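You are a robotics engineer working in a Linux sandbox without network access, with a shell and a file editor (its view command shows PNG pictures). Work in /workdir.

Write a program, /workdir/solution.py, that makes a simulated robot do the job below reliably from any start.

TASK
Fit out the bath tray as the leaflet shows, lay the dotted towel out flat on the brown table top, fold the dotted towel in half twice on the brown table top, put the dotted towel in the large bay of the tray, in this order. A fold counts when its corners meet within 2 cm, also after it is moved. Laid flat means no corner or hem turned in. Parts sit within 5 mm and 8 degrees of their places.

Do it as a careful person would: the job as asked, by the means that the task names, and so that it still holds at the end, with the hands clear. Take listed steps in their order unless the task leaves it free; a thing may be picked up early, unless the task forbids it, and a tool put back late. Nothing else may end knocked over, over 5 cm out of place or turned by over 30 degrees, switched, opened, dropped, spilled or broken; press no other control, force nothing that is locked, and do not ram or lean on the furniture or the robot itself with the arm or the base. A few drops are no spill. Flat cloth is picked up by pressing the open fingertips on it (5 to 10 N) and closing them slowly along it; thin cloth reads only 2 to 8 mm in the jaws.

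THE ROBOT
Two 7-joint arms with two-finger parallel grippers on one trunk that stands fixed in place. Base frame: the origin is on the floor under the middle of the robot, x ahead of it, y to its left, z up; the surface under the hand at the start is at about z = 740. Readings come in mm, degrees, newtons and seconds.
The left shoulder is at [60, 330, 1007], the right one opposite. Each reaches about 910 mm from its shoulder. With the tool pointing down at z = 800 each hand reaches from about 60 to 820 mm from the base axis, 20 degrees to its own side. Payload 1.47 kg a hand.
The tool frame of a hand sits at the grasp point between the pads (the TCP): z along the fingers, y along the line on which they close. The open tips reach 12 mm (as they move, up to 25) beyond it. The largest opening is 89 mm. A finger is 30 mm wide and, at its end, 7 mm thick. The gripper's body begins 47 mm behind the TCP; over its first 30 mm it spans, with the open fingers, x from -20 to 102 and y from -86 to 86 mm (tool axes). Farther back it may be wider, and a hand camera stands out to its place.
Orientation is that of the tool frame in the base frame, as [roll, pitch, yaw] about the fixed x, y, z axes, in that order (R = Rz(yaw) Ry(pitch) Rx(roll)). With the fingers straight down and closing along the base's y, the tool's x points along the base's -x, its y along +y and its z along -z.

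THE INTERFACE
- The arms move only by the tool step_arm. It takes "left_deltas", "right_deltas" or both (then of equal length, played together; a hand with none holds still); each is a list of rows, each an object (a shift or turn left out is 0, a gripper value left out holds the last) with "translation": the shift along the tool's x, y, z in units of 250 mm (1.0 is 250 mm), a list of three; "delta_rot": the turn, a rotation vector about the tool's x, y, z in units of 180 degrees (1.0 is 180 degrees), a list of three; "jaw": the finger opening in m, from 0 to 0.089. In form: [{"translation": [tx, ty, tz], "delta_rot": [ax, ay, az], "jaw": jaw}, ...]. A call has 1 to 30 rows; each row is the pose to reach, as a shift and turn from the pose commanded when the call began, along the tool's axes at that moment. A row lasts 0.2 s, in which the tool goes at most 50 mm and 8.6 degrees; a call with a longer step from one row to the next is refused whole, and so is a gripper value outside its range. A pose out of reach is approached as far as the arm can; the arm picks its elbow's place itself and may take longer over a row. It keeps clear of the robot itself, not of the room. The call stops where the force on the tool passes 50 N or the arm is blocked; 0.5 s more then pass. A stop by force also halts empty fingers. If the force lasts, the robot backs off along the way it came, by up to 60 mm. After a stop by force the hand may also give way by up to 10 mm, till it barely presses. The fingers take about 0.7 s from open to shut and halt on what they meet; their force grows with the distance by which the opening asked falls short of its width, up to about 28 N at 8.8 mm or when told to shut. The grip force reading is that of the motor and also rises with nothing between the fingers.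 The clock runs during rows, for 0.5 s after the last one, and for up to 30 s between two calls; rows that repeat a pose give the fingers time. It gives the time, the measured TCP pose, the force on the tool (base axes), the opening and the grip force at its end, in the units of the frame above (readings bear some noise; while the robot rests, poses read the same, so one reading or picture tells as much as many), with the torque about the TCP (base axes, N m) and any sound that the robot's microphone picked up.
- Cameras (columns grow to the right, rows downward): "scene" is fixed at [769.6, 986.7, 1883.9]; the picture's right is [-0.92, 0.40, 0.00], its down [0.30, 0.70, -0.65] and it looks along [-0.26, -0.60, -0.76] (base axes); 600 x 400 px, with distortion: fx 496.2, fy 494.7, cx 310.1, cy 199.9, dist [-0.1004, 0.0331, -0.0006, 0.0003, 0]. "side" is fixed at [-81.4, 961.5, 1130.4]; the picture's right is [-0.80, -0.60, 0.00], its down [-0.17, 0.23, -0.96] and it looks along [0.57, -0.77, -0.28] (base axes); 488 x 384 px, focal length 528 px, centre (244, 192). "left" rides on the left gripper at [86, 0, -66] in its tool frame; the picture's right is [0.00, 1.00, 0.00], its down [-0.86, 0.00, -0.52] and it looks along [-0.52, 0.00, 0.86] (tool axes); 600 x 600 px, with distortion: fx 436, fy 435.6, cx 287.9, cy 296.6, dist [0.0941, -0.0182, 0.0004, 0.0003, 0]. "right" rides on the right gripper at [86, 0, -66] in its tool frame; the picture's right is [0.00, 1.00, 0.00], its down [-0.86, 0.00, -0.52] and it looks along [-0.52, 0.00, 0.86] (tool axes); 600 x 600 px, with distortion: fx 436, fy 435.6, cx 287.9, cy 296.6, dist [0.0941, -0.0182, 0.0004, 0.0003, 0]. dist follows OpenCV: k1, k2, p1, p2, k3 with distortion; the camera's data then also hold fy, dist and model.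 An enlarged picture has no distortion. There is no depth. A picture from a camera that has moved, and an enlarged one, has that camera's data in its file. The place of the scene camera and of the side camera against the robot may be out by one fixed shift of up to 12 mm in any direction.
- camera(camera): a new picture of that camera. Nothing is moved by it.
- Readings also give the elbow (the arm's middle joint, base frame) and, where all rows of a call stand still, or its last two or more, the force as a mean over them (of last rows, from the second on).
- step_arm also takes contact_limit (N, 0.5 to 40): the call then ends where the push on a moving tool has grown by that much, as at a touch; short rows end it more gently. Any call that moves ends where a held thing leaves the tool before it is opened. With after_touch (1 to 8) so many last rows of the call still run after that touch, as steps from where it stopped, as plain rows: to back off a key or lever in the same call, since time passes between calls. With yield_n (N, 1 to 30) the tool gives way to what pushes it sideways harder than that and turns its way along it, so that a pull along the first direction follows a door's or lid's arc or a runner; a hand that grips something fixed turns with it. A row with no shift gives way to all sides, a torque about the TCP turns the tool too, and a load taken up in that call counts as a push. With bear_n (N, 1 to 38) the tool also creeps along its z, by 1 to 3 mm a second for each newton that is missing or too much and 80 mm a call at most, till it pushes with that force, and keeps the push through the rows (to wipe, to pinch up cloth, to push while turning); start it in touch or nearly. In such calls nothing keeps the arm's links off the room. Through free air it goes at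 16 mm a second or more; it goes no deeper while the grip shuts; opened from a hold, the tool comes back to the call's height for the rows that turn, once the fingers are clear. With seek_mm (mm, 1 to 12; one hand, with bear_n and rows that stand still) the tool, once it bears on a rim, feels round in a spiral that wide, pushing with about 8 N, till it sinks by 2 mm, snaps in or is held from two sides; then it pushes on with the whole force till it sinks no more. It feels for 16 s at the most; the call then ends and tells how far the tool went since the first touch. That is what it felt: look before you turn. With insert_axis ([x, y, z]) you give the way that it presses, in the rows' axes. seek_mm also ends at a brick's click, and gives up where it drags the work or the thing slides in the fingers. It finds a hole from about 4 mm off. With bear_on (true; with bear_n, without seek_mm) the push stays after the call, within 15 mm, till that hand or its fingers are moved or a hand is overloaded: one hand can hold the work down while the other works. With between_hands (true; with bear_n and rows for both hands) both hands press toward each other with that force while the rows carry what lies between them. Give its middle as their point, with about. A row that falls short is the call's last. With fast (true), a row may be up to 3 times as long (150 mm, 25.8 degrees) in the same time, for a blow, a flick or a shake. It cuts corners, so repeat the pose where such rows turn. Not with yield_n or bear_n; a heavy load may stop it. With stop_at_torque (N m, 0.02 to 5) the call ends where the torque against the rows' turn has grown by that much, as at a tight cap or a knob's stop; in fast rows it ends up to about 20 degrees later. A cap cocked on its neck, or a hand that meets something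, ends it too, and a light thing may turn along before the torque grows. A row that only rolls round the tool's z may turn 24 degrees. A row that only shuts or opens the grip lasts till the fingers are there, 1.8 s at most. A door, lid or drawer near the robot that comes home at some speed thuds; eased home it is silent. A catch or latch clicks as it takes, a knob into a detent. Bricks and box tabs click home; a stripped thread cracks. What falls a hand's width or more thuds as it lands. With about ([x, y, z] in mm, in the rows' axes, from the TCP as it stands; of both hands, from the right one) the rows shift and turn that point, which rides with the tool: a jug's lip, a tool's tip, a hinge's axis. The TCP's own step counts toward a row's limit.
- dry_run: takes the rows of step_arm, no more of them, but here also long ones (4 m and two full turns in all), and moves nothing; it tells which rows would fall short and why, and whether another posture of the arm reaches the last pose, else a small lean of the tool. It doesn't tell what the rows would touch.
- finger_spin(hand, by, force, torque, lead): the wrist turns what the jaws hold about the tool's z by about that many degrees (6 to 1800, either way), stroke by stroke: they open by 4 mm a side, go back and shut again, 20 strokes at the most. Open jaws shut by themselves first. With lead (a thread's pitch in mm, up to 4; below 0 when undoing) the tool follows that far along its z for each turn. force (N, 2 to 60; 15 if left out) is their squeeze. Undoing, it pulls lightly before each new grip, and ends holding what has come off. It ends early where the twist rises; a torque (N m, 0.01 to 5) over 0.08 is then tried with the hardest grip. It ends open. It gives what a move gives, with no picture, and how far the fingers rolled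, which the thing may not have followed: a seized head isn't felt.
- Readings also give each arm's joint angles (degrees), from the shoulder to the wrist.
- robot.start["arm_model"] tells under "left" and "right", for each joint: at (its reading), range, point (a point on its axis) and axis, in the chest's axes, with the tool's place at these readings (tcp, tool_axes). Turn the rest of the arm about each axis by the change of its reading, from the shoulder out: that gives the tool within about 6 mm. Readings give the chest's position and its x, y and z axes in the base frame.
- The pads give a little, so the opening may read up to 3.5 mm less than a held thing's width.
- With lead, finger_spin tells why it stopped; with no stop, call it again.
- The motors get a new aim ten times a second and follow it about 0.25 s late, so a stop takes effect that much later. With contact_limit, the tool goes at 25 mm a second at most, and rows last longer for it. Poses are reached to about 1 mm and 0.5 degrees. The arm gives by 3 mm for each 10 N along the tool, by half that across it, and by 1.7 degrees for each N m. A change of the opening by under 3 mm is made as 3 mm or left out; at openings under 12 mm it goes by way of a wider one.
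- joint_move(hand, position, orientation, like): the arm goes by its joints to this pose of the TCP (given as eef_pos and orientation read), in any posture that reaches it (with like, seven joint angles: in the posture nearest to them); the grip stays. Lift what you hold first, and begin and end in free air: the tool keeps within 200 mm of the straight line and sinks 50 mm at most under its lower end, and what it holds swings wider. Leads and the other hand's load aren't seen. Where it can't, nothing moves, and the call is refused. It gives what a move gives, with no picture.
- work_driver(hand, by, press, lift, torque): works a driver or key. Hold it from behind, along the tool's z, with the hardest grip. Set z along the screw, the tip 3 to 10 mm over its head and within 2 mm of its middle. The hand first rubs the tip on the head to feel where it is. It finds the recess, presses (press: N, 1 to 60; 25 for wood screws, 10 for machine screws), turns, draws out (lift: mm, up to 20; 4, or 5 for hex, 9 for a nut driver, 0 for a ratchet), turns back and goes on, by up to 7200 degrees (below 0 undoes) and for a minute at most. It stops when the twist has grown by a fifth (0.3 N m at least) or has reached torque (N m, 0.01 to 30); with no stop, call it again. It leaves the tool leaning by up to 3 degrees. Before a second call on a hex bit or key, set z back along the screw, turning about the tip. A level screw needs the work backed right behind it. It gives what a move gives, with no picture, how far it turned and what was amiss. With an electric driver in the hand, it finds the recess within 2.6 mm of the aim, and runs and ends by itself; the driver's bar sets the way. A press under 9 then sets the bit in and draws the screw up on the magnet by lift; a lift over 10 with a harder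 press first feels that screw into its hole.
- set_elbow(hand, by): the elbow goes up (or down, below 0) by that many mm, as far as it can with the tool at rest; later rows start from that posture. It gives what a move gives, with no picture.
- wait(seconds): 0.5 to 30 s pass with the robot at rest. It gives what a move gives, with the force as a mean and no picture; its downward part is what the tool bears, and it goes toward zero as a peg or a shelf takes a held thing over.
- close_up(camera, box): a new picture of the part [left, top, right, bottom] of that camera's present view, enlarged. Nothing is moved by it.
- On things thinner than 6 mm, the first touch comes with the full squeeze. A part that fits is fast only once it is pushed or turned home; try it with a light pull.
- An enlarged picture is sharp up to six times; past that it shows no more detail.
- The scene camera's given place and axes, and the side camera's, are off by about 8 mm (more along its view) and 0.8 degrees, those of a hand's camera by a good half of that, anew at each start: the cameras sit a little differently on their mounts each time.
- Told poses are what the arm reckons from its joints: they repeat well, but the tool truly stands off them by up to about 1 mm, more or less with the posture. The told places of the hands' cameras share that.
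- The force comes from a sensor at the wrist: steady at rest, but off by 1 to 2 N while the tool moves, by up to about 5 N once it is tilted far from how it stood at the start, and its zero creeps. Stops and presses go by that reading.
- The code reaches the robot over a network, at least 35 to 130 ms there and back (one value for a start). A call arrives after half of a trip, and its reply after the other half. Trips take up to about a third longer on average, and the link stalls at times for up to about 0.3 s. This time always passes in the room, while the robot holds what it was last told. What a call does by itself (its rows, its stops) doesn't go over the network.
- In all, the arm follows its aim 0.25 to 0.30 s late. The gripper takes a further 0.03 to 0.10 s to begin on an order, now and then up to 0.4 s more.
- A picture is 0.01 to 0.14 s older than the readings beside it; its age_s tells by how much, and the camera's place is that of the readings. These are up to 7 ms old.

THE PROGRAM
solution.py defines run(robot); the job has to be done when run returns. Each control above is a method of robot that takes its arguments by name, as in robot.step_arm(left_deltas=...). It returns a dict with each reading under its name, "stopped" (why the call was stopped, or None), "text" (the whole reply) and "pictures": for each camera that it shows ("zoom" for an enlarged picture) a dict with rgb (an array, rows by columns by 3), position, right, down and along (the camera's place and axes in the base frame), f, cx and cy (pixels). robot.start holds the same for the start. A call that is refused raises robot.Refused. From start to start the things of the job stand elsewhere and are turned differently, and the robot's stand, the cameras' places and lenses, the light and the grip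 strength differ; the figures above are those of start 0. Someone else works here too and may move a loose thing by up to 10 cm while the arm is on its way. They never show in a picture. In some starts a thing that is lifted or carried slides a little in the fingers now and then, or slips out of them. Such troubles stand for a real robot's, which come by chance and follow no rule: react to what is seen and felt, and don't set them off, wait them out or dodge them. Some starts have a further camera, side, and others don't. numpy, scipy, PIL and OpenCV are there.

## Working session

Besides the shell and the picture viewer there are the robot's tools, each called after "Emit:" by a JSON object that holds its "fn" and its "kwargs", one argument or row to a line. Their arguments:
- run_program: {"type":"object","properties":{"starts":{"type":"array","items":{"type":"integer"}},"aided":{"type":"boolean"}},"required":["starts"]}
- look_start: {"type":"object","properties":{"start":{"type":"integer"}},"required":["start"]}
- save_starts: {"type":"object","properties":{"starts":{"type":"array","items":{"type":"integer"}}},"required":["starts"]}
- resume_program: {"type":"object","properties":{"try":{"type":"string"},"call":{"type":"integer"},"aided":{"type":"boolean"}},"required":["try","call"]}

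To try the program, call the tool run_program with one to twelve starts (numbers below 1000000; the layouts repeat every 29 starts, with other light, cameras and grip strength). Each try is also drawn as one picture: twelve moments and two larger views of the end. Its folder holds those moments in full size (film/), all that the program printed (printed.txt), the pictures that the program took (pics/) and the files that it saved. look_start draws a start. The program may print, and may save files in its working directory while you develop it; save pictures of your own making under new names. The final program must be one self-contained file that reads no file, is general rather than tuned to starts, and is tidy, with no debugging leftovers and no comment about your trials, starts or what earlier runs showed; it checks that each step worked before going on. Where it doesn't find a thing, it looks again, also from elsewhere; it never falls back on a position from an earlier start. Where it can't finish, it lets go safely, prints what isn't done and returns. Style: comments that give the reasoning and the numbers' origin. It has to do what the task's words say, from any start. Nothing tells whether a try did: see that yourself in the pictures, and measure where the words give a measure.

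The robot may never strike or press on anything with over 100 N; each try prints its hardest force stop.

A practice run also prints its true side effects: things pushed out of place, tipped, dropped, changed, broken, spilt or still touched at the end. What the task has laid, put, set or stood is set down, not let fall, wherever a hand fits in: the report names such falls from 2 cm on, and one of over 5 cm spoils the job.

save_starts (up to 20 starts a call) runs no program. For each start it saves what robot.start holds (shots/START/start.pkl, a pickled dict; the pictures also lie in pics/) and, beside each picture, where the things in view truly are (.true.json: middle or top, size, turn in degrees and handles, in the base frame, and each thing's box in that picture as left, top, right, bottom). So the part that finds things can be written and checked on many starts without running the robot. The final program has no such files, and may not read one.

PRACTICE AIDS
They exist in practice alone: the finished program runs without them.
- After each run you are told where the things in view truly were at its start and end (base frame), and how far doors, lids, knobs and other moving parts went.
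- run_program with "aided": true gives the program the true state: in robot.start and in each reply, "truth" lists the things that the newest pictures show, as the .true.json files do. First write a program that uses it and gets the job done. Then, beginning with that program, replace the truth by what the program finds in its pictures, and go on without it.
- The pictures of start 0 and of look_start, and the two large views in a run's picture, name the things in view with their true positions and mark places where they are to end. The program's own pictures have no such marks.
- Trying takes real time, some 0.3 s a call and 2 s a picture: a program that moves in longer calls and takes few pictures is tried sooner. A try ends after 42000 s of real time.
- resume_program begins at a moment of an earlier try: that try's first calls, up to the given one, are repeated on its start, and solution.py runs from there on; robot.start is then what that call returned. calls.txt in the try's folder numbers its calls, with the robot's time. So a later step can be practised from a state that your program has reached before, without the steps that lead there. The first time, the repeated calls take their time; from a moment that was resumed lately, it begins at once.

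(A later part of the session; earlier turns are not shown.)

```bash
cd /workdir && cat src/a_rig.py && cat src/g_cloth.py
```

```text
"""Fit out the bath tray, lay the dotted towel flat, fold it twice and stow it in the tray.

Everything is found with the two hand cameras: the fixed cameras stand anywhere in the room
and are often hidden by the arms. Lengths are in mm, angles in degrees, forces in N, and
places are in the base frame unless a comment says otherwise.
"""
import contextlib
import itertools

import cv2
import numpy as np
from scipy.optimize import least_squares
from scipy.spatial import cKDTree
from scipy.spatial.transform import Rotation

TABLE = 740.0                       # height of the table top, from the robot's description
SIDE = {'left': 1, 'right': -1}     # sign of y on each arm's own side
OTHER = {'left': 'right', 'right': 'left'}
UP = np.array([0.0, 0.0, 1.0])
OPEN = 89.0                         # the largest finger opening


class Trouble(Exception):
    """A step did not work; the caller looks again and tries anew."""


# A picture that shows nothing of use can also upset the arithmetic of a fit.
TROUBLES = (Trouble, ValueError, cv2.error)


# ---------------------------------------------------------------------------------------------
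# Geometry
# ---------------------------------------------------------------------------------------------

def norm(vector):
    return np.linalg.norm(vector, axis=-1)


def unit(vector):
    vector = np.asarray(vector, float)
    return vector / (norm(vector)[..., None] + 1e-12)


def angle_of(vector):
    return np.degrees(np.arctan2(vector[1], vector[0]))


def toward(angle):
    """The level unit vector(s) at this angle from the base's x."""
    return np.stack([np.cos(np.radians(angle)), np.sin(np.radians(angle))], -1)


def wrap(angle, period=360):
    return (angle + period / 2) % period - period / 2


def turn(vector):
    """Rotation matrix for a rotation vector in degrees."""
    return cv2.Rodrigues(np.radians(np.asarray(vector, float)))[0]


def at_height(xy, z):
    """Level point(s), or the x and y of 3-D ones, put at height z."""
    xy = np.asarray(xy, float)[..., :2]
    return np.concatenate([xy, np.broadcast_to(z, xy.shape[:-1])[..., None]], -1)


def grid(*axes):
    return np.stack(np.meshgrid(*axes, indexing='ij'), -1).reshape(-1, len(axes)).astype(float)


# ---------------------------------------------------------------------------------------------
# The arms
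#
# A pose is [x, y, z, heading, lean x, lean y]. The heading is the direction of the tool's -x
# (the way the hand camera looks) with the fingers down; the lean then tips the fingers toward
# the base's x and y. Headings are not wrapped: they follow the last joint through its range.
# ---------------------------------------------------------------------------------------------

def tool_axes(pose):
    return turn([pose[5], -pose[4], 0]) @ turn(UP * pose[3]) @ np.diag([-1.0, 1.0, -1.0])


def pose_from(place, axes, near):
    """The pose with these tool axes whose heading is within half a turn of `near`."""
    lean = unit(axes[:2, 2]) * np.degrees(np.arccos(np.clip(-axes[2, 2], -1, 1)))
    heading = angle_of(-turn([-lean[1], lean[0], 0]) @ axes[:, 0])
    return np.array([*place, near + wrap(heading - near), *lean])


def shifted(pose, shift):
    return np.array([*(np.asarray(pose[:3]) + shift), *pose[3:]])


def lifted_to(pose, z):
    return np.array([pose[0], pose[1], z, *pose[3:]])


def tip_length(opening):
    """How far the tips reach past the TCP: they swing on 55 mm links, from 12 (open) to 25."""
    return np.sqrt(55 ** 2 - (opening / 2 - 9) ** 2) - 30


def shoulder(hand):
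    return np.array([60.0, SIDE[hand] * 330.0, 1007.0])


def wrist_roll(hand, pose):
    """About the last joint's angle; it is 0 with the camera on the side away from the shoulder."""
    return SIDE[hand] * (pose[3] - angle_of(pose[:3] - shoulder(hand))) - 180


def in_range(hand, pose):
    """The same pose, with the heading that lies within the last joint's one turn."""
    pose = np.array(pose, float)
    roll = wrist_roll(hand, pose)
    pose[3] += SIDE[hand] * (wrap(roll) - roll)
    return pose


def spare_reach(hand, pose):
    """How much farther the arm could stretch.

    From arm_model: the wrist's centre lies 247 behind the TCP and 76 to the shoulder's side of
    the tool's axis, and upper arm and forearm are 649 long together.
    """
    along = tool_axes(pose)[:, 2]
    back = shoulder(hand) - (pose[:3] - 247 * along)
    return 649 - norm(back - 76 * unit(back - along * (back @ along)))


def reachable(hand, pose):
    """Neither stretched out nor folded up, and 10 degrees short of the last joint's stops."""
    return 5 < spare_reach(hand, pose) < 505 and abs(wrist_roll(hand, pose)) < 165


class Arms:
    """Moves the hands through poses and keeps the latest readings."""

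    def __init__(self, robot):
        self.robot = robot
        self.readings = robot.start

    def call(self, control, **arguments):
        try:
            reply = getattr(self.robot, control)(**arguments)
        except self.robot.Refused as refusal:
            raise Trouble(f'{control} was refused: {refusal}') from refusal
        if 'left_eef_pos' in reply:
            self.readings = reply
        return reply

    def place(self, hand):
        return np.array(self.readings[hand + '_eef_pos'])

    def axes(self, hand):
        angles = self.readings[hand + '_orientation']
        return Rotation.from_euler('xyz', angles, degrees=True).as_matrix()

    def opening(self, hand):
        return self.readings[hand + '_gripper_width']

    def force(self, hand):
        return np.array(self.readings[hand + '_contact_force'])

    def pose(self, hand):
        roll = self.readings[hand + '_joint angles'][6]
        near = angle_of(self.place(hand) - shoulder(hand)) + SIDE[hand] * (180 + roll)
        return pose_from(self.place(hand), self.axes(hand), near)

    def row(self, hand, pose, opening):
        axes = self.axes(hand)
        spin = Rotation.from_matrix(axes.T @ tool_axes(pose)).as_rotvec() / np.pi
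        row = {'translation': ((pose[:3] - self.place(hand)) @ axes / 250).tolist(),
               'delta_rot': spin.tolist()}
        if opening is not None:
            row['jaw'] = float(opening) / 1000
        return row

    def play(self, paths, openings, **options):
        """Run one pose a row, 30 rows a call; gives the reason if the robot stopped early."""
        for first in range(0, len(openings), 30):
            part = slice(first, first + 30)
            rows = {hand + '_deltas': [self.row(hand, *aim)
                                       for aim in zip(path[part], openings[part])]
                    for hand, path in paths.items()}
            stopped = self.call('step_arm', **rows, **options)['stopped']
            if stopped:
                return stopped
        return None

    def glide(self, ways, step=45.0, opening=None, **options):
        """Move each hand in straight lines through its poses, the hands keeping in step.

        A row may go 50 mm and 8.6 degrees; the rest is room for the gap between the measured
        and the commanded pose.
        """
        ways = {hand: np.vstack([self.pose(hand), way]) for hand, way in ways.items()}
        legs = np.diff(list(ways.values()), axis=1)
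        counts = np.maximum(norm(legs[..., :3]) / step,
                            (abs(legs[..., 3]) + norm(legs[..., 4:])) / 7.7).max(0)
        marks = np.concatenate([[0], np.cumsum(np.floor(counts) + 1)])
        ticks = np.arange(1, marks[-1] + 1)
        paths = {hand: np.stack([np.interp(ticks, marks, column) for column in way.T], 1)
                 for hand, way in ways.items()}
        return self.play(paths, [opening] * len(ticks), **options)

    def move(self, ways, **options):
        """Glide, and insist on arriving."""
        stopped = self.glide(ways, **options)
        if stopped:
            raise Trouble(f'the move was stopped: {stopped}')
        for hand, way in ways.items():
            if norm(np.atleast_2d(way)[-1, :3] - self.place(hand)) > 12:
                raise Trouble(f'the {hand} hand fell short')

    def by_joints(self, hand, pose):
        """Go to a pose, or stay at it, with the elbow upright over the shoulder."""
        angles = Rotation.from_matrix(tool_axes(pose)).as_euler('xyz', degrees=True)
        bearing = -SIDE[hand] * angle_of(pose[:3] - shoulder(hand))
        self.call('joint_move', hand=hand, position=pose[:3].tolist(), orientation=angles.tolist(),
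                  like=[float(bearing), -20, 0, 110, 0, 70, float(wrist_roll(hand, pose))])

    def mind_elbow(self, hand):
        """As the hand turns, its elbow drifts sideways and down, toward whatever stands there."""
        aside = toward(angle_of(self.place(hand) - shoulder(hand)) + 90)
        if abs((self.readings[hand + '_elbow'] - shoulder(hand))[:2] @ aside) > 120:
            with contextlib.suppress(Trouble):
                self.call('set_elbow', hand=hand, by=300)

    def grip(self, opening, *hands):
        self.call('step_arm', **{hand + '_deltas': [{'jaw': opening / 1000}] for hand in hands})


# ---------------------------------------------------------------------------------------------
# Reading the towel
#
# Its dots stand in 30 rows parallel to the short hems, 13.7 apart both ways, every other row set
# off by half. Places on the cloth are (along the long hem, along the short hem) from a corner.
# A fold cuts through dots and a hem never does, which tells a corner from a mere point.
# ---------------------------------------------------------------------------------------------

LONG, SHORT = 410.0, 320.0
HALF_PITCH = 6.83
GLARE = 1.5             # by how much the white cloth's outline seems to lie outside its hem


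class CornerPattern:
    """The dots round a corner; the row along its short hem is a full one or an offset one."""

    def __init__(self, offset):
        steps = grid(range(-3, 10, 2), range(10))
        steps = steps[((steps[:, 0] // 2 + steps[:, 1] + offset) % 2 == 1) & (steps.sum(1) < 11)]
        dots = HALF_PITCH * steps[np.argsort(steps.max(1) + steps.sum(1) / 2)]
        self.dots = dots[dots.min(1) > 0]
        self.left_out = dots[(dots[:, 0] > 0) & (dots[:, 1] == 0)][:2]  # the hem would cut them
        self.beyond = dots[(dots[:, 0] < 0) & (dots[:, 1] > 0)][:5]

    def carry(self, found, places):
        """Where places on the cloth lie, going by the nearest of the dots found so far."""
        known = np.c_[self.dots[:found.shape[1]], np.ones(found.shape[1])]
        shares = []
        for place in places:
            weights = np.exp(-norm(known[:, :2] - place) / 9)
            shares.append([*place, 1] @ np.linalg.pinv(known * weights[:, None]) * weights)
        return np.array(shares) @ found

    def hems(self, found):
        """What a millimetre along either hem comes to on the table."""
        known = self.dots[:found.shape[1]]
        return np.linalg.pinv(known - known.mean(0)) @ found


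class Tip:
    """A place to take the towel by. A true corner has `hems`: its long and its short one's way."""

    def __init__(self, place, inward, hems=None, score=1.0, free=1.0):
        self.place, self.inward, self.hems = place, unit(inward), hems
        self.score = score      # how surely it is a corner
        self.free = free        # the share of bare table round it
        self.missing = 0.0      # by how much the cloth falls short of it

    def bite(self, depth):
        return self.place + depth * self.inward


class Cloth:
    """The towel as one view shows it."""

    def __init__(self, view, centre, radius, z=TABLE + 3, covers=()):
        self.plan = plan = Plan(view, centre[:2] - radius, centre[:2] + radius, z, 0.6, covers)
        dots = dots_of(plan).astype(np.uint8)
        self.dots = plan.low + cv2.connectedComponentsWithStats(dots)[3][1:] * plan.step
        near = plan.seen & (cv2.distanceTransform(1 - dots, cv2.DIST_L2, 3) * plan.step < 13)
        red, blue = np.moveaxis(plan.tones[..., :2] + plan.tones[..., 2:], -1, 0)
        brightest = cv2.dilate(blur(blue, 1), disc(6 / plan.step))
        # The tray's floor can be as bright as the cloth, but is as warm in colour as the table;
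        # white comes out about 0.4 cooler, and the dots more still.
        cool = near * blur(blue - red, 1)
        self.white = (cool > 0.18) & (blue > np.maximum(brightest - 0.5, 0.3))
        self.mask = self.white | (cool > 0.45)
        solid = cv2.morphologyEx(self.mask.astype(np.uint8), cv2.MORPH_CLOSE, disc(3))
        contours, _ = cv2.findContours(cv2.morphologyEx(solid, cv2.MORPH_OPEN, disc(3)),
                                       cv2.RETR_EXTERNAL, cv2.CHAIN_APPROX_NONE)
        contour = max(contours, key=cv2.contourArea, default=np.zeros((1, 1, 2), np.int32))
        self.area = cv2.contourArea(contour) * plan.step ** 2
        self.outline = plan.low + contour[:, 0] * plan.step
        inner_sight = cv2.erode(plan.seen.astype(np.uint8), disc(5), borderValue=0)
        self.cut = self.share(inner_sight, self.outline[None])[0] < 0.5

    def share(self, mask, points):
        return sample(mask.astype(np.float32), (points - self.plan.low) / self.plan.step)

    def match(self, pattern):
        """Try every three neighbouring dots as the first three of a corner.

        The pattern has to go on from them inward, and to end at both hems with a white margin.
        """
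        tree = cKDTree(self.dots)
        near = tree.query(self.dots, 7)[1]
        found = np.vstack([self.dots[near[:, [0, *pair]]]
                           for pair in itertools.permutations(range(1, 7), 2)])
        fit, weights = 0, 1 / pattern.dots[3:].sum(1)
        for place, weight in zip(pattern.dots[3:], weights / weights.sum()):
            guess = pattern.carry(found, [place])
            miss, index = tree.query(guess)
            found = np.hstack([found, np.where(miss[..., None] < 4.5, self.dots[index], guess)])
            fit = fit + weight * np.clip(1.4 - miss[:, 0] / 4, 0, 1)

        def beside_hems(mask, inset, line):
            return np.minimum(*[self.share(mask, pattern.carry(found, places)).mean(1)
                                for places in (grid([inset], line), grid(line, [inset]))])

        margin = beside_hems(self.white, 2.0, np.arange(3, 46, 2))
        free = beside_hems(self.plan.seen & ~self.mask, -5, np.arange(0, 30, 2))
        left_out = self.share(self.white, pattern.carry(found, pattern.left_out + [0, 2])).mean(1)
        goes_on = (tree.query(pattern.carry(found, pattern.beyond))[0] < 3).mean(1)
        hems = pattern.hems(found[:, :7])
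        most, least = np.linalg.svd(hems, compute_uv=False).T
        regular = np.clip(2 * least - 0.6, 0, 1) * np.clip(4.6 - 3 * most, 0, 1)
        scores = fit * regular * margin * (0.5 + 0.5 * left_out) * np.minimum(1.2 - goes_on, 1)
        places = pattern.carry(found, [(0, 0)])[:, 0]
        return [Tip(places[k], hems[k].sum(0), unit(hems[k]), scores[k], free[k])
                for k in np.flatnonzero(scores > 0.62)]

    def corners(self):
        """The true corners that lie open, on the table or on other cloth; the surest first."""
        corners = []
        if len(self.dots) > 12:
            matches = self.match(CornerPattern(0)) + self.match(CornerPattern(1))
            for corner in sorted(matches, key=lambda corner: -corner.score - corner.free):
                if all(norm(corner.place - other.place) > 20 for other in corners):
                    corners.append(corner)
        return corners

    def tips(self):
        """Corners that can be taken alone, then the outline's other sharp points."""
        tips = [corner for corner in self.corners() if corner.free > 0.8]
        arms = unit([np.roll(self.outline, way * 42, 0) - self.outline for way in (1, -1)])
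        inward = unit(arms.sum(0))
        convex = self.share(self.mask, (self.outline + 8 * inward)[None])[0] > 0.5
        whole = ~(self.cut | np.roll(self.cut, 20) | np.roll(self.cut, -20))
        sharpness = np.where(convex & whole, (arms[0] * arms[1]).sum(1), -1)
        for k in np.argsort(-sharpness)[:np.sum(sharpness > -0.75)]:
            if all(norm(self.outline[k] - other.place) > 30 for other in tips):
                tips.append(Tip(self.outline[k], inward[k], score=0.2 + 0.2 * sharpness[k]))
        return tips

    def box(self):
        """The corners of the least rectangle round it: near right, near left, far right, far left."""
        points = cv2.boxPoints(cv2.minAreaRect(self.outline.astype(np.float32))).astype(float)
        return np.array([max(points, key=lambda point: point @ way) for way in grid((-1, 1), (-1, 1))])

    def frame(self):
        """The same four as the hems give them, whatever has become of the corners themselves.

        Each is where the two sides' lines cross, fitted over 90 mm beside what is missing.
        """
        box, frame = self.box(), []
        for k, corner in enumerate(box):
            axes = unit(box[[k ^ 1, k ^ 2]] - corner)
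            local, fits = (self.outline - corner) @ axes.T, []
            start = np.clip(1.5 * norm(local).min() + 8, 30, 90)
            for along, across in (local.T, local.T[::-1]):
                side = (abs(along - start - 45) < 45) & (across < 0.5 * along + 10)
                fits.append(np.polyfit(along[side], across[side], 1) if side.sum() > 30 else (0, 30))
            (slope_a, offset_a), (slope_b, offset_b) = fits
            crossing = np.linalg.solve([[-slope_a, 1], [1, -slope_b]], [offset_a, offset_b])
            frame.append(Tip(corner + (crossing + GLARE) @ axes, axes.sum(0)))
            frame[k].missing = norm(self.outline - frame[k].place).min()
        return frame

    def stray(self, corner):
        """How far the outline's corner is from where it was; nothing if it is out of sight.

        Its very tip may stand up and so seem displaced, so the hems next to it have the last word.
        """
        axes = toward(angle_of(corner.inward) + np.array([-45, 45]))
        local = (self.outline[~self.cut] - corner.place) @ axes.T
        local = local[norm(local) < 80]
        point = min(local, key=sum, default=np.full(2, 99))
        if norm(point) > 40:
            return np.zeros(2)
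        beside = local - point
        sides = (abs(beside[:, ::-1] - 26) < 14) & (abs(beside) < 10)
        return (point + [np.median(across[side]) if side.sum() > 12 else 0
                         for across, side in zip(beside.T, sides.T)]) @ axes

    def middle(self, first, second):
        """The middle of the side between two corners of the frame, facing the opposite one."""
        places = np.array([corner.place for corner in self.frame()])
        middle = places[[first, second]].mean(0)
        return Tip(middle, places.mean(0) - middle)

    def sides(self):
        """The lengths of the frame's right, left, near and far side."""
        places = np.array([corner.place for corner in self.frame()])
        return norm(places[[0, 1, 0, 2]] - places[[2, 3, 1, 3]])

    def measures(self, depth, width):
        """Tells if it is about that deep (along x) and wide."""
        return abs(self.sides() - np.repeat((depth, width), 2)).max() < 30
```

```bash
cd /workdir && cat src/e_cell.py && cat src/d_scene.py src/z_run.py
```

```text
# ---------------------------------------------------------------------------------------------
# What stands where, and how to move and look among it
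# ---------------------------------------------------------------------------------------------

PARTS = (SOAP, DISH, GREEN, ORANGE, PLAIN, STAND)   # easiest first: each one found is masked out
CHEST = grid([135], range(-330, 331, 30), range(950, 1071, 30))  # its front, between the shoulders

# Camera places and forward leans from which the hands see the table, well above the leaflet.
LOOKOUTS = {'left': [((520, 330, 1220), 20), ((420, 480, 1180), 20), ((740, 420, 1200), 26),
                     ((700, 160, 1200), 26)],
            'right': [((520, -330, 1220), 20), ((720, -200, 1200), 32)]}
MORE_LOOKOUTS = {'left': [((560, 560, 1150), 20), ((430, 120, 1150), 20), ((760, 300, 1120), 42)],
                 'right': [((500, -60, 1150), 20), ((620, -440, 1150), 26)]}


def camera_pose(hand, eye, heading, lean):
    """The pose that puts the hand's camera at `eye`."""
    pose = np.array([*eye, heading, *lean], float)
    return in_range(hand, shifted(pose, -tool_axes(pose) @ LENS))


def hand_blocks(opening):
    """Blocks round the fingertips, fingers, knuckles, body, camera and wrist (tool axes)."""
    tip, half = tip_length(opening), opening / 2
    return np.array([[(-15, -half - 12, tip - 40), (15, half + 12, tip)],
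                     [(-18, -half - 24, tip - 55), (18, half + 24, tip - 40)],
                     [(-18, -half - 42, -110), (18, half + 42, tip - 55)],
                     [(-25, -55, -110), (40, 55, -47)],
                     [(40, -27, -110), (108, 27, -47)],
                     [(-48, -48, -300), (60, 48, -110)]])


def hand_parts(pose, opening):
    """Points all over each of those blocks."""
    return [pose[:3] + grid(*np.linspace(low, high, 6).T) @ tool_axes(pose).T
            for low, high in hand_blocks(opening)]


def clearance(pose, opening, points, floor=True):
    """The least gap between the hand and these points, or between its body and the table."""
    axes, blocks = tool_axes(pose), hand_blocks(opening)
    local = (points - pose[:3]) @ axes
    outside = np.maximum(blocks[:, :1] - local, local - blocks[:, 1:])
    lowest = pose[2] + (blocks[1:] * axes[2]).min(1).sum(1).min()
    return min(norm(np.maximum(outside, 0)).min(initial=500), lowest - TABLE * floor)


class Cell(Arms):
    """The robot with its picture of the table."""

    def __init__(self, robot):
        super().__init__(robot)
        self.cameras = {hand: Camera() for hand in SIDE}
        self.things = {}                    # by shape, as last seen
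        self.loads = {}                     # by hand: the part it holds, in the tool's axes
        self.lost = {}                      # by shape: where a missing part last was
        self.leaflet = self.walls = np.empty((0, 3))
        self.heap = np.empty((0, 3))        # points over the crumpled towel
        self.table_edge = None

    # Moving ------------------------------------------------------------------------------------

    def obstacles(self, *but):
        skins = [thing.skin for shape, thing in self.things.items() if shape not in but]
        return np.vstack([CHEST, self.leaflet, self.walls, *skins])

    def hand_parts(self, hand):
        return hand_parts(self.pose(hand), self.opening(hand))

    def load_at(self, hand, pose):
        load, axes = self.loads[hand], tool_axes(pose)
        return Thing(load.shape, pose[:3] + axes @ load.centre, axes @ load.axes)

    def routes(self, hand, start, goal):
        """Ways from one pose to another: straight, then ever higher and farther round.

        With a load, round is better than over: what slips from low down mostly stays standing.
        """
        yield [goal]
        detours = ((0, 0), (-100, 0), (-50, 120), (-200, 0), (-50, 250), (80, 120), (100, 0))
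        dislike = 5 if hand in self.loads else 0.5
        ways = sorted(itertools.product(detours, (0, 20, 45, 90, 150)),
                      key=lambda way: norm(way[0]) + dislike * way[1])
        for (ahead, aside), rise in ways:
            height = max(start[2], goal[2]) + rise
            first, last = lifted_to(start, height), lifted_to(goal, height)
            middle = (first[:3] + last[:3]) / 2 + [ahead, SIDE[hand] * aside, 0]
            detour = [np.array([*middle, *end[3:]]) for end in (first, last)] if ahead else []
            yield [shifted((start + goal) / 2, [ahead, SIDE[hand] * aside, rise]), goal]
            yield [first, *detour, last, goal]
            if detour:
                yield [*detour, goal]

    def travel(self, hand, goal, opening=None):
        """Go through free air, by the first route that keeps the hand and its load clear."""
        self.mind_elbow(hand)
        points = np.vstack([self.obstacles(), *self.hand_parts(OTHER[hand])])
        tree, heap = cKDTree(points), cKDTree(self.heap)
        widest = max(self.opening(hand), opening or 0)

        def gap(pose):
            if not 2 < spare_reach(hand, pose) < 518 or abs(wrist_roll(hand, pose)) > 175:
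                return -50.0
            # If need be, the towel may be brushed.
            gaps = [clearance(pose, widest, points), clearance(pose, widest, self.heap) + 2]
            if hand in self.loads:
                load = self.load_at(hand, pose)
                gaps += [tree.query(load.skin)[0].min(), heap.query(load.skin)[0].min() + 2,
                         load.skin[:, 2].min() - TABLE,
                         load.centre[0] - self.table_edge]      # never over the floor
            return min(gaps)

        start = self.pose(hand)
        ends = [(end[:3], max(gap(end) - 2, 1)) for end in (start, goal)]

        def room(pose):
            """The share of the wanted gap; that is 16, but less close to a cramped end."""
            return gap(pose) / min(16, *(had + norm(pose[:3] - end) / 10 for end, had in ends))

        best = (0, None)
        for route in self.routes(hand, start, goal):
            poses = [pose for a, b in zip([start, *route], route)
                     for pose in np.linspace(a, b, int(abs(b - a).max() / 20) + 2)[1:]]
            shares = list(itertools.takewhile(lambda share: share > best[0], map(room, poses)))
            if len(shares) == len(poses):
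                best = (min(shares), route)
            if best[0] >= 1:
                break
        if best[1] is None:
            raise Trouble(f'there is no clear way for the {hand} hand')
        self.move({hand: best[1]}, opening=opening)

    def park(self, hand):
        """Wait out on the arm's own side, out of the other hand's way and sight."""
        tray = self.things[TRAY].centre[1]
        place = at_height((380, tray - 140) if hand == 'right' else
                          (min(self.table_edge + 60, 380), max(tray + 890, 540)), 1020)
        if norm(place - self.place(hand)) > 20:
            roll = np.clip(wrist_roll(hand, self.pose(hand)), -120, 120)
            heading = angle_of(place - shoulder(hand)) + SIDE[hand] * (180 + roll)
            self.travel(hand, np.array([*place, heading, 0, 0]), OPEN)
            if abs(self.readings[hand + '_joint angles'][2]) > 25:      # the upper arm is twisted
                with contextlib.suppress(Trouble):
                    self.by_joints(hand, self.pose(hand))

    # Looking -----------------------------------------------------------------------------------

    def look(self, hand):
        camera = self.cameras[hand]
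        picture = self.call('camera', camera=hand)['pictures'][hand]
        view = View(picture, camera, self.place(hand), self.axes(hand), self.opening(hand))
        if camera.table_tones is None:
            # The upper half of the first view is mostly table, and what lies on it is paler.
            pixels = tones(blur(view.rgb[:300], 2)).reshape(-1, 3)
            camera.table_tones = np.median(pixels[pixels[:, 2] < np.quantile(pixels[:, 2], 0.7)], 0)
        return view

    def look_from(self, hand, eye, lean):
        self.travel(hand, camera_pose(hand, eye, 180, (lean, 0)), OPEN)
        return self.look(hand)

    def scan(self, hand, lookouts):
        self.park(OTHER[hand])
        return [self.look_from(hand, *lookout) for lookout in lookouts[hand]]

    def look_at(self, hand, point, distance, heading, slant=31):
        """View a point from about this heading, `slant` degrees off the vertical."""
        points = np.vstack([self.obstacles(), self.heap, *self.hand_parts(OTHER[hand])])
        changes = grid(np.arange(-180, 180, 15), (0, -15, 15, -30), (0, 60, 120))
        for spin, tip, farther in sorted(changes, key=lambda change: abs(change) @ [1, 2, 0.5]):
            ahead = toward(heading + spin)
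            way = toward(slant + tip)
            eye = point - (distance + farther) * np.array([*ahead * way[1], -way[0]])
            pose = camera_pose(hand, eye, heading + spin, ahead * (slant + tip - 31))
            if reachable(hand, pose) and clearance(pose, OPEN, points) > 20:
                self.travel(hand, pose, OPEN)
                return self.look(hand)
        raise Trouble(f'the {hand} hand cannot get a view of {np.round(point)}')

    def covers(self, shape):
        """What may hide part of this shape from a camera above, or be taken for it."""
        known = self.things.get(shape)
        top = known.skin[:, 2].max() if known else TABLE
        others = [thing.skin for thing in self.things.values() if thing.shape not in (shape, TRAY)]
        others += [self.things[TRAY].world(wall) for wall in TRAY_WALLS]
        loads = [self.load_at(hand, self.pose(hand)).skin for hand in self.loads]
        pictured = [] if known else [self.leaflet]
        return [skin for skin in others if skin[:, 2].max() > top + 3] + loads + pictured

    def recheck(self, view, shape):
        """Update a thing from this view, as it may have been moved; tells if it was found.

        The tray's many parallel edges also match a little way off, so its place is kept while
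        it still fits there.
        """
        known, covers = self.things[shape], self.covers(shape)
        if shape is TRAY:
            thing = confirm(view, known, 2, covers, STILL, 0.3)
            if is_sure(thing, 1.3):
                return True
        else:
            thing = confirm(view, known, 15, covers)
        if not is_sure(thing, 1.6):
            guess, step = known, 2.5 if shape is TRAY else 1.3
            for radius in (130, 40):
                guess = search(view, guess, radius, min(known.period / 2, 45), step, covers)
            guess = confirm(view, guess, 8, covers)
            thing = best_of([thing, guess]) if is_sure(guess) else thing
        if not is_sure(thing, 0.4 if norm(thing.centre - known.centre) < 4 else 1):
            return False
        for part in list(self.things.values()):
            if shape is TRAY and part.sunk:
                self.things[part.shape] = part.riding(known, thing)
        self.things[shape] = thing
        return True

    def view_tray(self, heading=165):
        """A fresh picture of the narrow bays from end to end, which also updates the tray."""
        self.park('left')
        for distance in (290, 420):
            view = self.look_at('right', self.things[TRAY].world([10, 75, 35]), distance, heading)
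            if self.recheck(view, TRAY):
                return view
        raise Trouble('the tray is no longer where it was')

    def matches(self, views, shape, rests):
        """Likely places of a missing part anywhere on the table, the best first."""
        guesses = [Thing.on_table(shape, (self.table_edge + 330, 100), rest) for rest in rests]
        found = [seek(view, guess, np.array([330, 680]), self.covers(shape))
                 for view, guess in itertools.product(views, guesses)]
        return sorted((each for each in found if is_sure(each, 0.7)), key=lambda each: -each.score)

    def examine(self, shape, place):
        """Look for a missing part near this place; tells if it was found.

        One picture fits several ways of resting, but only the true one fits from all sides.
        """
        hand = 'left' if place[1] > 0 else 'right'
        self.park(OTHER[hand])
        views = self.circle_over(hand, at_height(place, TABLE + 20), 310)
        covers = self.covers(shape)
        in_tray = (abs(self.things[TRAY].local(place)) < TRAY.size / 2)[:2].all()
        on_towel = norm((self.heap - place)[:, :2]).min(initial=99) < 30
        lifts = (0, 6, 14, 24) if on_towel else (0, 6) if in_tray else [0]
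        found = []
        for view, rest, lift in itertools.product(views[::2], shape.rests, lifts):
            thing = seek(view, Thing.on_table(shape, place, rest).moved(lift * UP), 120, covers)
            if is_sure(thing, 0.6):
                thing.score = np.mean([confirm(each, thing, 2, covers, STILL).score
                                       for each in views])
                found.append(thing)
        if is_sure(best_of(found), 0.9):
            self.things[shape] = best_of(found)
        return shape in self.things

    def find(self, shape):
        """Look for a missing part where it last was, then all over the table."""
        def places():
            if shape in self.lost:
                yield self.lost.pop(shape)
            for lookouts in (LOOKOUTS, MORE_LOOKOUTS):
                views = self.scan('right', lookouts) + self.scan('left', lookouts)
                found = self.matches(views, shape, shape.rests)
                for _ in range(3):
                    yield from (each.centre for each in found[:1])
                    found = [each for each in found if norm(each.centre - found[0].centre) > 90]

        for place in places():
            with contextlib.suppress(Trouble):
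                if self.examine(shape, place):
                    return
        raise Trouble(f'the {shape.name} was not found')

    def calibrate(self, views, shapes):
        """Find how the camera truly sits on the hand: things stay put while the hand turns.

        Each view is first matched by itself, and at several heights: at a wrong scale, the two
        edges of a wall get mixed up.
        """
        sightings = []
        for view, shape in itertools.product(views, shapes):
            known, covers = self.things[shape], self.covers(shape)
            if Sighting(view, known, 1).share_in_sight > 0.45:
                thing = best_of(confirm(view, known.moved(rise * UP), 35, covers, FLOATING, 0.45)
                                for rise in ((-14, -7, 0, 7, 14) if shape is TRAY else [0]))
                if is_sure(thing):
                    sightings.append(Sighting(view, thing, 1.2, covers))
        for slack in (10, 2, 0.7, 0.7) if sightings else ():
            things = [self.things[shape] for shape in shapes]
            self.things.update(zip(shapes, adjust(sightings, things, RESTING, view.camera, slack)))
            if slack < 1:
                sightings = [Sighting(each.view, self.things[each.thing.shape], 1.2,
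                                      self.covers(each.thing.shape)) for each in sightings]

    def circle_over(self, hand, point, distance):
        """Views of one point from headings that lie far apart."""
        bearing = angle_of(point - shoulder(hand))
        return [self.look_at(hand, point, distance, bearing + SIDE[hand] * (180 + roll))
                for roll in (-140, -70, 10)]

    def straighten(self):
        """Go up to the first lookouts by the joints: elbows up, and the last joints mid-range."""
        self.glide({hand: lifted_to(self.pose(hand), 1100) for hand in SIDE}, opening=OPEN)
        for hand in sorted(SIDE, key=lambda hand: SIDE[hand] * self.place(hand)[1]):
            eye, lean = LOOKOUTS[hand][0]
            self.by_joints(hand, camera_pose(hand, eye, 180, (lean, 0)))

    def survey(self):
        """Find the tray, the table's edge, the leaflet and the parts, and calibrate the cameras."""
        self.straighten()
        views = {hand: [self.look_from(hand, *lookout) for lookout in LOOKOUTS[hand]]
                 for hand in ('right', 'left')}
        self.find_tray(views['right'])
        tray = self.things[TRAY]
        every = views['left'] + views['right']
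        nearest = tray.skin[:, 0].min()
        self.table_edge = find_table_edge(every, nearest - 20) or nearest
        # The room's walls may stand just behind the 690 deep table and not far right of the tray.
        back, side, heights = self.table_edge + 700, tray.centre[1] - 370, range(740, 1400, 40)
        self.walls = np.vstack([grid([back], np.arange(side, 800, 40), heights),
                                grid(np.arange(100, back, 40), [side], heights)])
        self.find_leaflet(every)
        for shape in PARTS:
            part = best_of(self.matches(views['left'], shape, [UPRIGHT]))
            if is_sure(part):
                self.things[shape] = part
        self.note_heap(every)

        parts = [shape for shape in PARTS if shape in self.things]
        if parts:
            handy = min((self.things[shape].centre for shape in parts),
                        key=lambda centre: norm(centre[:2] - (480, 330)))
            self.calibrate(views['left'] + self.circle_over('left', handy, 290), parts)
        self.park('left')
        close = self.circle_over('right', tray.world([0, 80, 21]), 215)
        self.calibrate(views['right'] + close, [TRAY])
        self.find_leaflet(every)
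        self.note_heap(every)
        for shape in PARTS:
            if shape not in self.things:
                with contextlib.suppress(Trouble):
                    self.find(shape)

    def find_tray(self, views):
        more = (self.look_from('right', *lookout) for lookout in MORE_LOOKOUTS['right'])
        for view in itertools.chain(views, more):
            tray = search(view, Thing.on_table(TRAY, view.eye, UPRIGHT), 240, 180, 3)
            self.things[TRAY] = confirm(view, tray, 12)
            if is_sure(confirm(view, tray, 12, freedom=FLOATING)):
                return
        raise Trouble('the tray was not found')

    def find_leaflet(self, views):
        low, high = np.array([self.table_edge, -600]), np.array([self.table_edge + 690, 600])
        more = ([self.look_from(hand, *lookout) for lookout in MORE_LOOKOUTS[hand]]
                for hand in SIDE)
        for extra in itertools.chain([[]], more):
            views += extra
            leaflet = find_leaflet(views, low, high, [self.things[TRAY].skin])
            if leaflet is not None:
                self.leaflet = leaflet
                return
        raise Trouble('the leaflet was not found')

    def note_heap(self, views):
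        """Mark where the crumpled towel lies: it rises to some 70 mm in its middle."""
        votes = 0
        for view in views:
            plan = Plan(view, (self.table_edge, -600), (1000, 600), TABLE + 15, 1.5, [self.leaflet])
            votes = votes + plan.seen * (dotted_ground(plan) - 0.45)
        count, labels, stats, _ = cv2.connectedComponentsWithStats((votes > 0).astype(np.uint8))
        if count > 1:
            towel = labels == 1 + stats[1:, cv2.CC_STAT_AREA].argmax()
            towel = cv2.morphologyEx(towel.astype(np.uint8), cv2.MORPH_CLOSE, disc(14))
            depth = cv2.distanceTransform(cv2.dilate(towel, disc(3)), cv2.DIST_L2, 3)[::7, ::7]
            heights = TABLE + np.minimum(10 + 1.5 * plan.step * depth, 70)
            self.heap = at_height(plan.xy[::7, ::7], heights)[depth > 0]


# True matches score about 0.6 by their edges and as much again by their tint. The stand has no
# tint of its own, and a white label hides part of the two coloured bottles'.
PASS_MARKS = {STAND: 0.4, GREEN: 0.56, ORANGE: 0.56}


def is_sure(thing, strictness=1.0):
    return thing is not None and thing.score > strictness * PASS_MARKS.get(thing.shape, 0.72)


def best_of(things):
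    return max(filter(None, things), key=lambda thing: thing.score, default=None)


def confirm(view, guess, radius, covers=(), freedom=RESTING, least=0.6):
    """Measure a thing that is about where it is thought to be."""
    thing = search(view, guess, radius, 4 if guess.period else 0, covers=covers)
    return measure(view, thing, covers, freedom, least)


def seek(view, guess, reach, covers):
    """The best match for a part that rests like the guess, within `reach` of it in x and y."""
    low = np.maximum(guess.centre[:2] - reach, view.eye[:2] - 380)
    high = np.minimum(guess.centre[:2] + reach, view.eye[:2] + 380)
    if (high - low).min() < 130:
        return None

    def near(xy, radius, step):
        there = guess.moved(at_height(xy - guess.centre[:2], 0))
        return search(view, there, radius, guess.period / 2, step, covers)

    found = []
    if guess.shape.tint is None:
        found.append(near((low + high) / 2, (high - low) / 2, 1.6))
    else:
        plan = Plan(view, low, high, guess.centre[2], 2, covers)
        tinted = plan.likeness(guess.shape.tint) * ~dotted_ground(plan)
        patches = blur(tinted, 4) - 0.8 * blur(tinted, 20)      # of a part's size, not a wall's
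        for _ in range(4):
            _, peak, _, spot = cv2.minMaxLoc(patches)
            if peak > 0.12:
                found.append(near(plan.xy[spot[::-1]], 45, 1.3))
                cv2.circle(patches, spot, 25, 0, -1)
    return best_of(confirm(view, thing, 6, covers, least=0.9) for thing in found)


def dots_of(plan):
    """Mask of the towel's navy dots: round, some 6.5 across, and set in white."""
    red = plan.tones[..., 0] + plan.tones[..., 2]
    ground = cv2.morphologyEx(red.astype(np.float32), cv2.MORPH_CLOSE, disc(5.5 / plan.step))
    dark = ((ground - red > 0.55) & (ground > -0.3) & plan.seen).astype(np.uint8)
    count, labels, stats, _ = cv2.connectedComponentsWithStats(dark, connectivity=4)
    cells = np.maximum(stats[:, cv2.CC_STAT_AREA], 1)
    blueness = np.bincount(labels.ravel(), (plan.tones[..., 1] - plan.tones[..., 0]).ravel(), count)
    good = (cells * plan.step ** 2 > 6) & (cells * plan.step ** 2 < 160) & (blueness / cells > 0.5)
    return good[labels] & (dark > 0)


def dotted_ground(plan):
    """Where dots lie thick, as only on the towel: they cover a sixth of it."""
    return blur(dots_of(plan), 9 / plan.step) > 0.06


def find_leaflet(views, low, high, covers):
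    """Points on the leaflet, a 420 wide board that leans back from a foot plate 193 deep.

    It is found by its lower edge: a step from dark to pale of just that length, with paper
    behind it and the redder table in front of it and beside it.
    """
    step, half = 3.0, 90
    field = 0
    for view in views:
        plan = Plan(view, low - half * step, high + half * step, TABLE + 2, step, covers)
        blue = plan.tones[..., 1] + plan.tones[..., 2]
        pale = np.clip((blue - blur(blue, 4)) / 0.2, -1, 1)
        paper = np.clip((-0.08 - blur(plan.tones[..., 0], 1)) / 0.04, -1, 1)
        seen = plan.seen & ~dotted_ground(plan) & ((plan.xy > low) & (plan.xy < high)).all(-1)
        field = field + np.dstack([pale, paper, seen]) * seen[..., None]
    field = (field[..., :2] / np.maximum(field[..., 2:], 1)).astype(np.float32)
    cells = np.stack(np.meshgrid(*[np.arange(-half, half + 1) * step] * 2), -1)
    best = (1.2, None, None)
    for yaw in np.arange(-36, 37, 1.5):
        back, aside = cells @ toward(yaw), abs(cells @ toward(yaw + 90))
        edge = np.sign(back) * (abs(back) < 8) * (aside < 210)
        board = (back > 0) & (back < 12) & (aside < 210)
        around = (abs(back) < 12) & (aside < 260) & ~board
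        stamp = np.dstack([edge / abs(edge).sum(), board / board.sum() - around / around.sum()])
        match = cv2.matchTemplate(field, stamp.astype(np.float32), cv2.TM_CCORR)
        _, score, _, spot = cv2.minMaxLoc(match)
        if score > best[0]:
            best = (score, plan.low + np.add(spot, half) * step, yaw)
    _, foot, yaw = best
    if foot is None:
        return None
    share, across = grid(np.linspace(0, 1, 22), np.linspace(-212, 212, 30)).T
    board = np.stack([share * 155, across, share * 265], 1)
    plate = np.stack([share * 193, across, 0 * share], 1)
    return np.vstack([board, plate]) @ turn(UP * yaw).T + at_height(foot, TABLE)


def find_table_edge(views, farthest):
    """x of the table's near edge: the last long, straight edge across, short of `farthest`."""
    votes, seen = 0, 0
    for view in views:
        plan = Plan(view, (120, -480), (farthest, 480), TABLE, 2)
        votes = votes + cv2.dilate(plan.edge_field()[..., 0], disc(1)).sum(0)
        seen = seen + plan.seen.sum(0)
    votes = votes / np.maximum(seen, 100)
    if votes.max() < 0.2:
        return None
    return plan.xy[0, np.flatnonzero(votes > 0.65 * votes.max())[-1], 0]


def run(robot):
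    cell = Cell(robot)
    for _ in range(3):
        try:
            cell.survey()
            break
        except TROUBLES as trouble:
            print(f'Trying again: {trouble}.')
    else:
        print('Not done: the table could not be surveyed, so nothing was touched.')
        return
    for shape in Fitter(cell).fit_out():
        print(f'Not done: the {shape.name} is not in its place.')
    if not Folder(cell).run():
        print('Not done: the towel does not lie folded in the large bay.')
```

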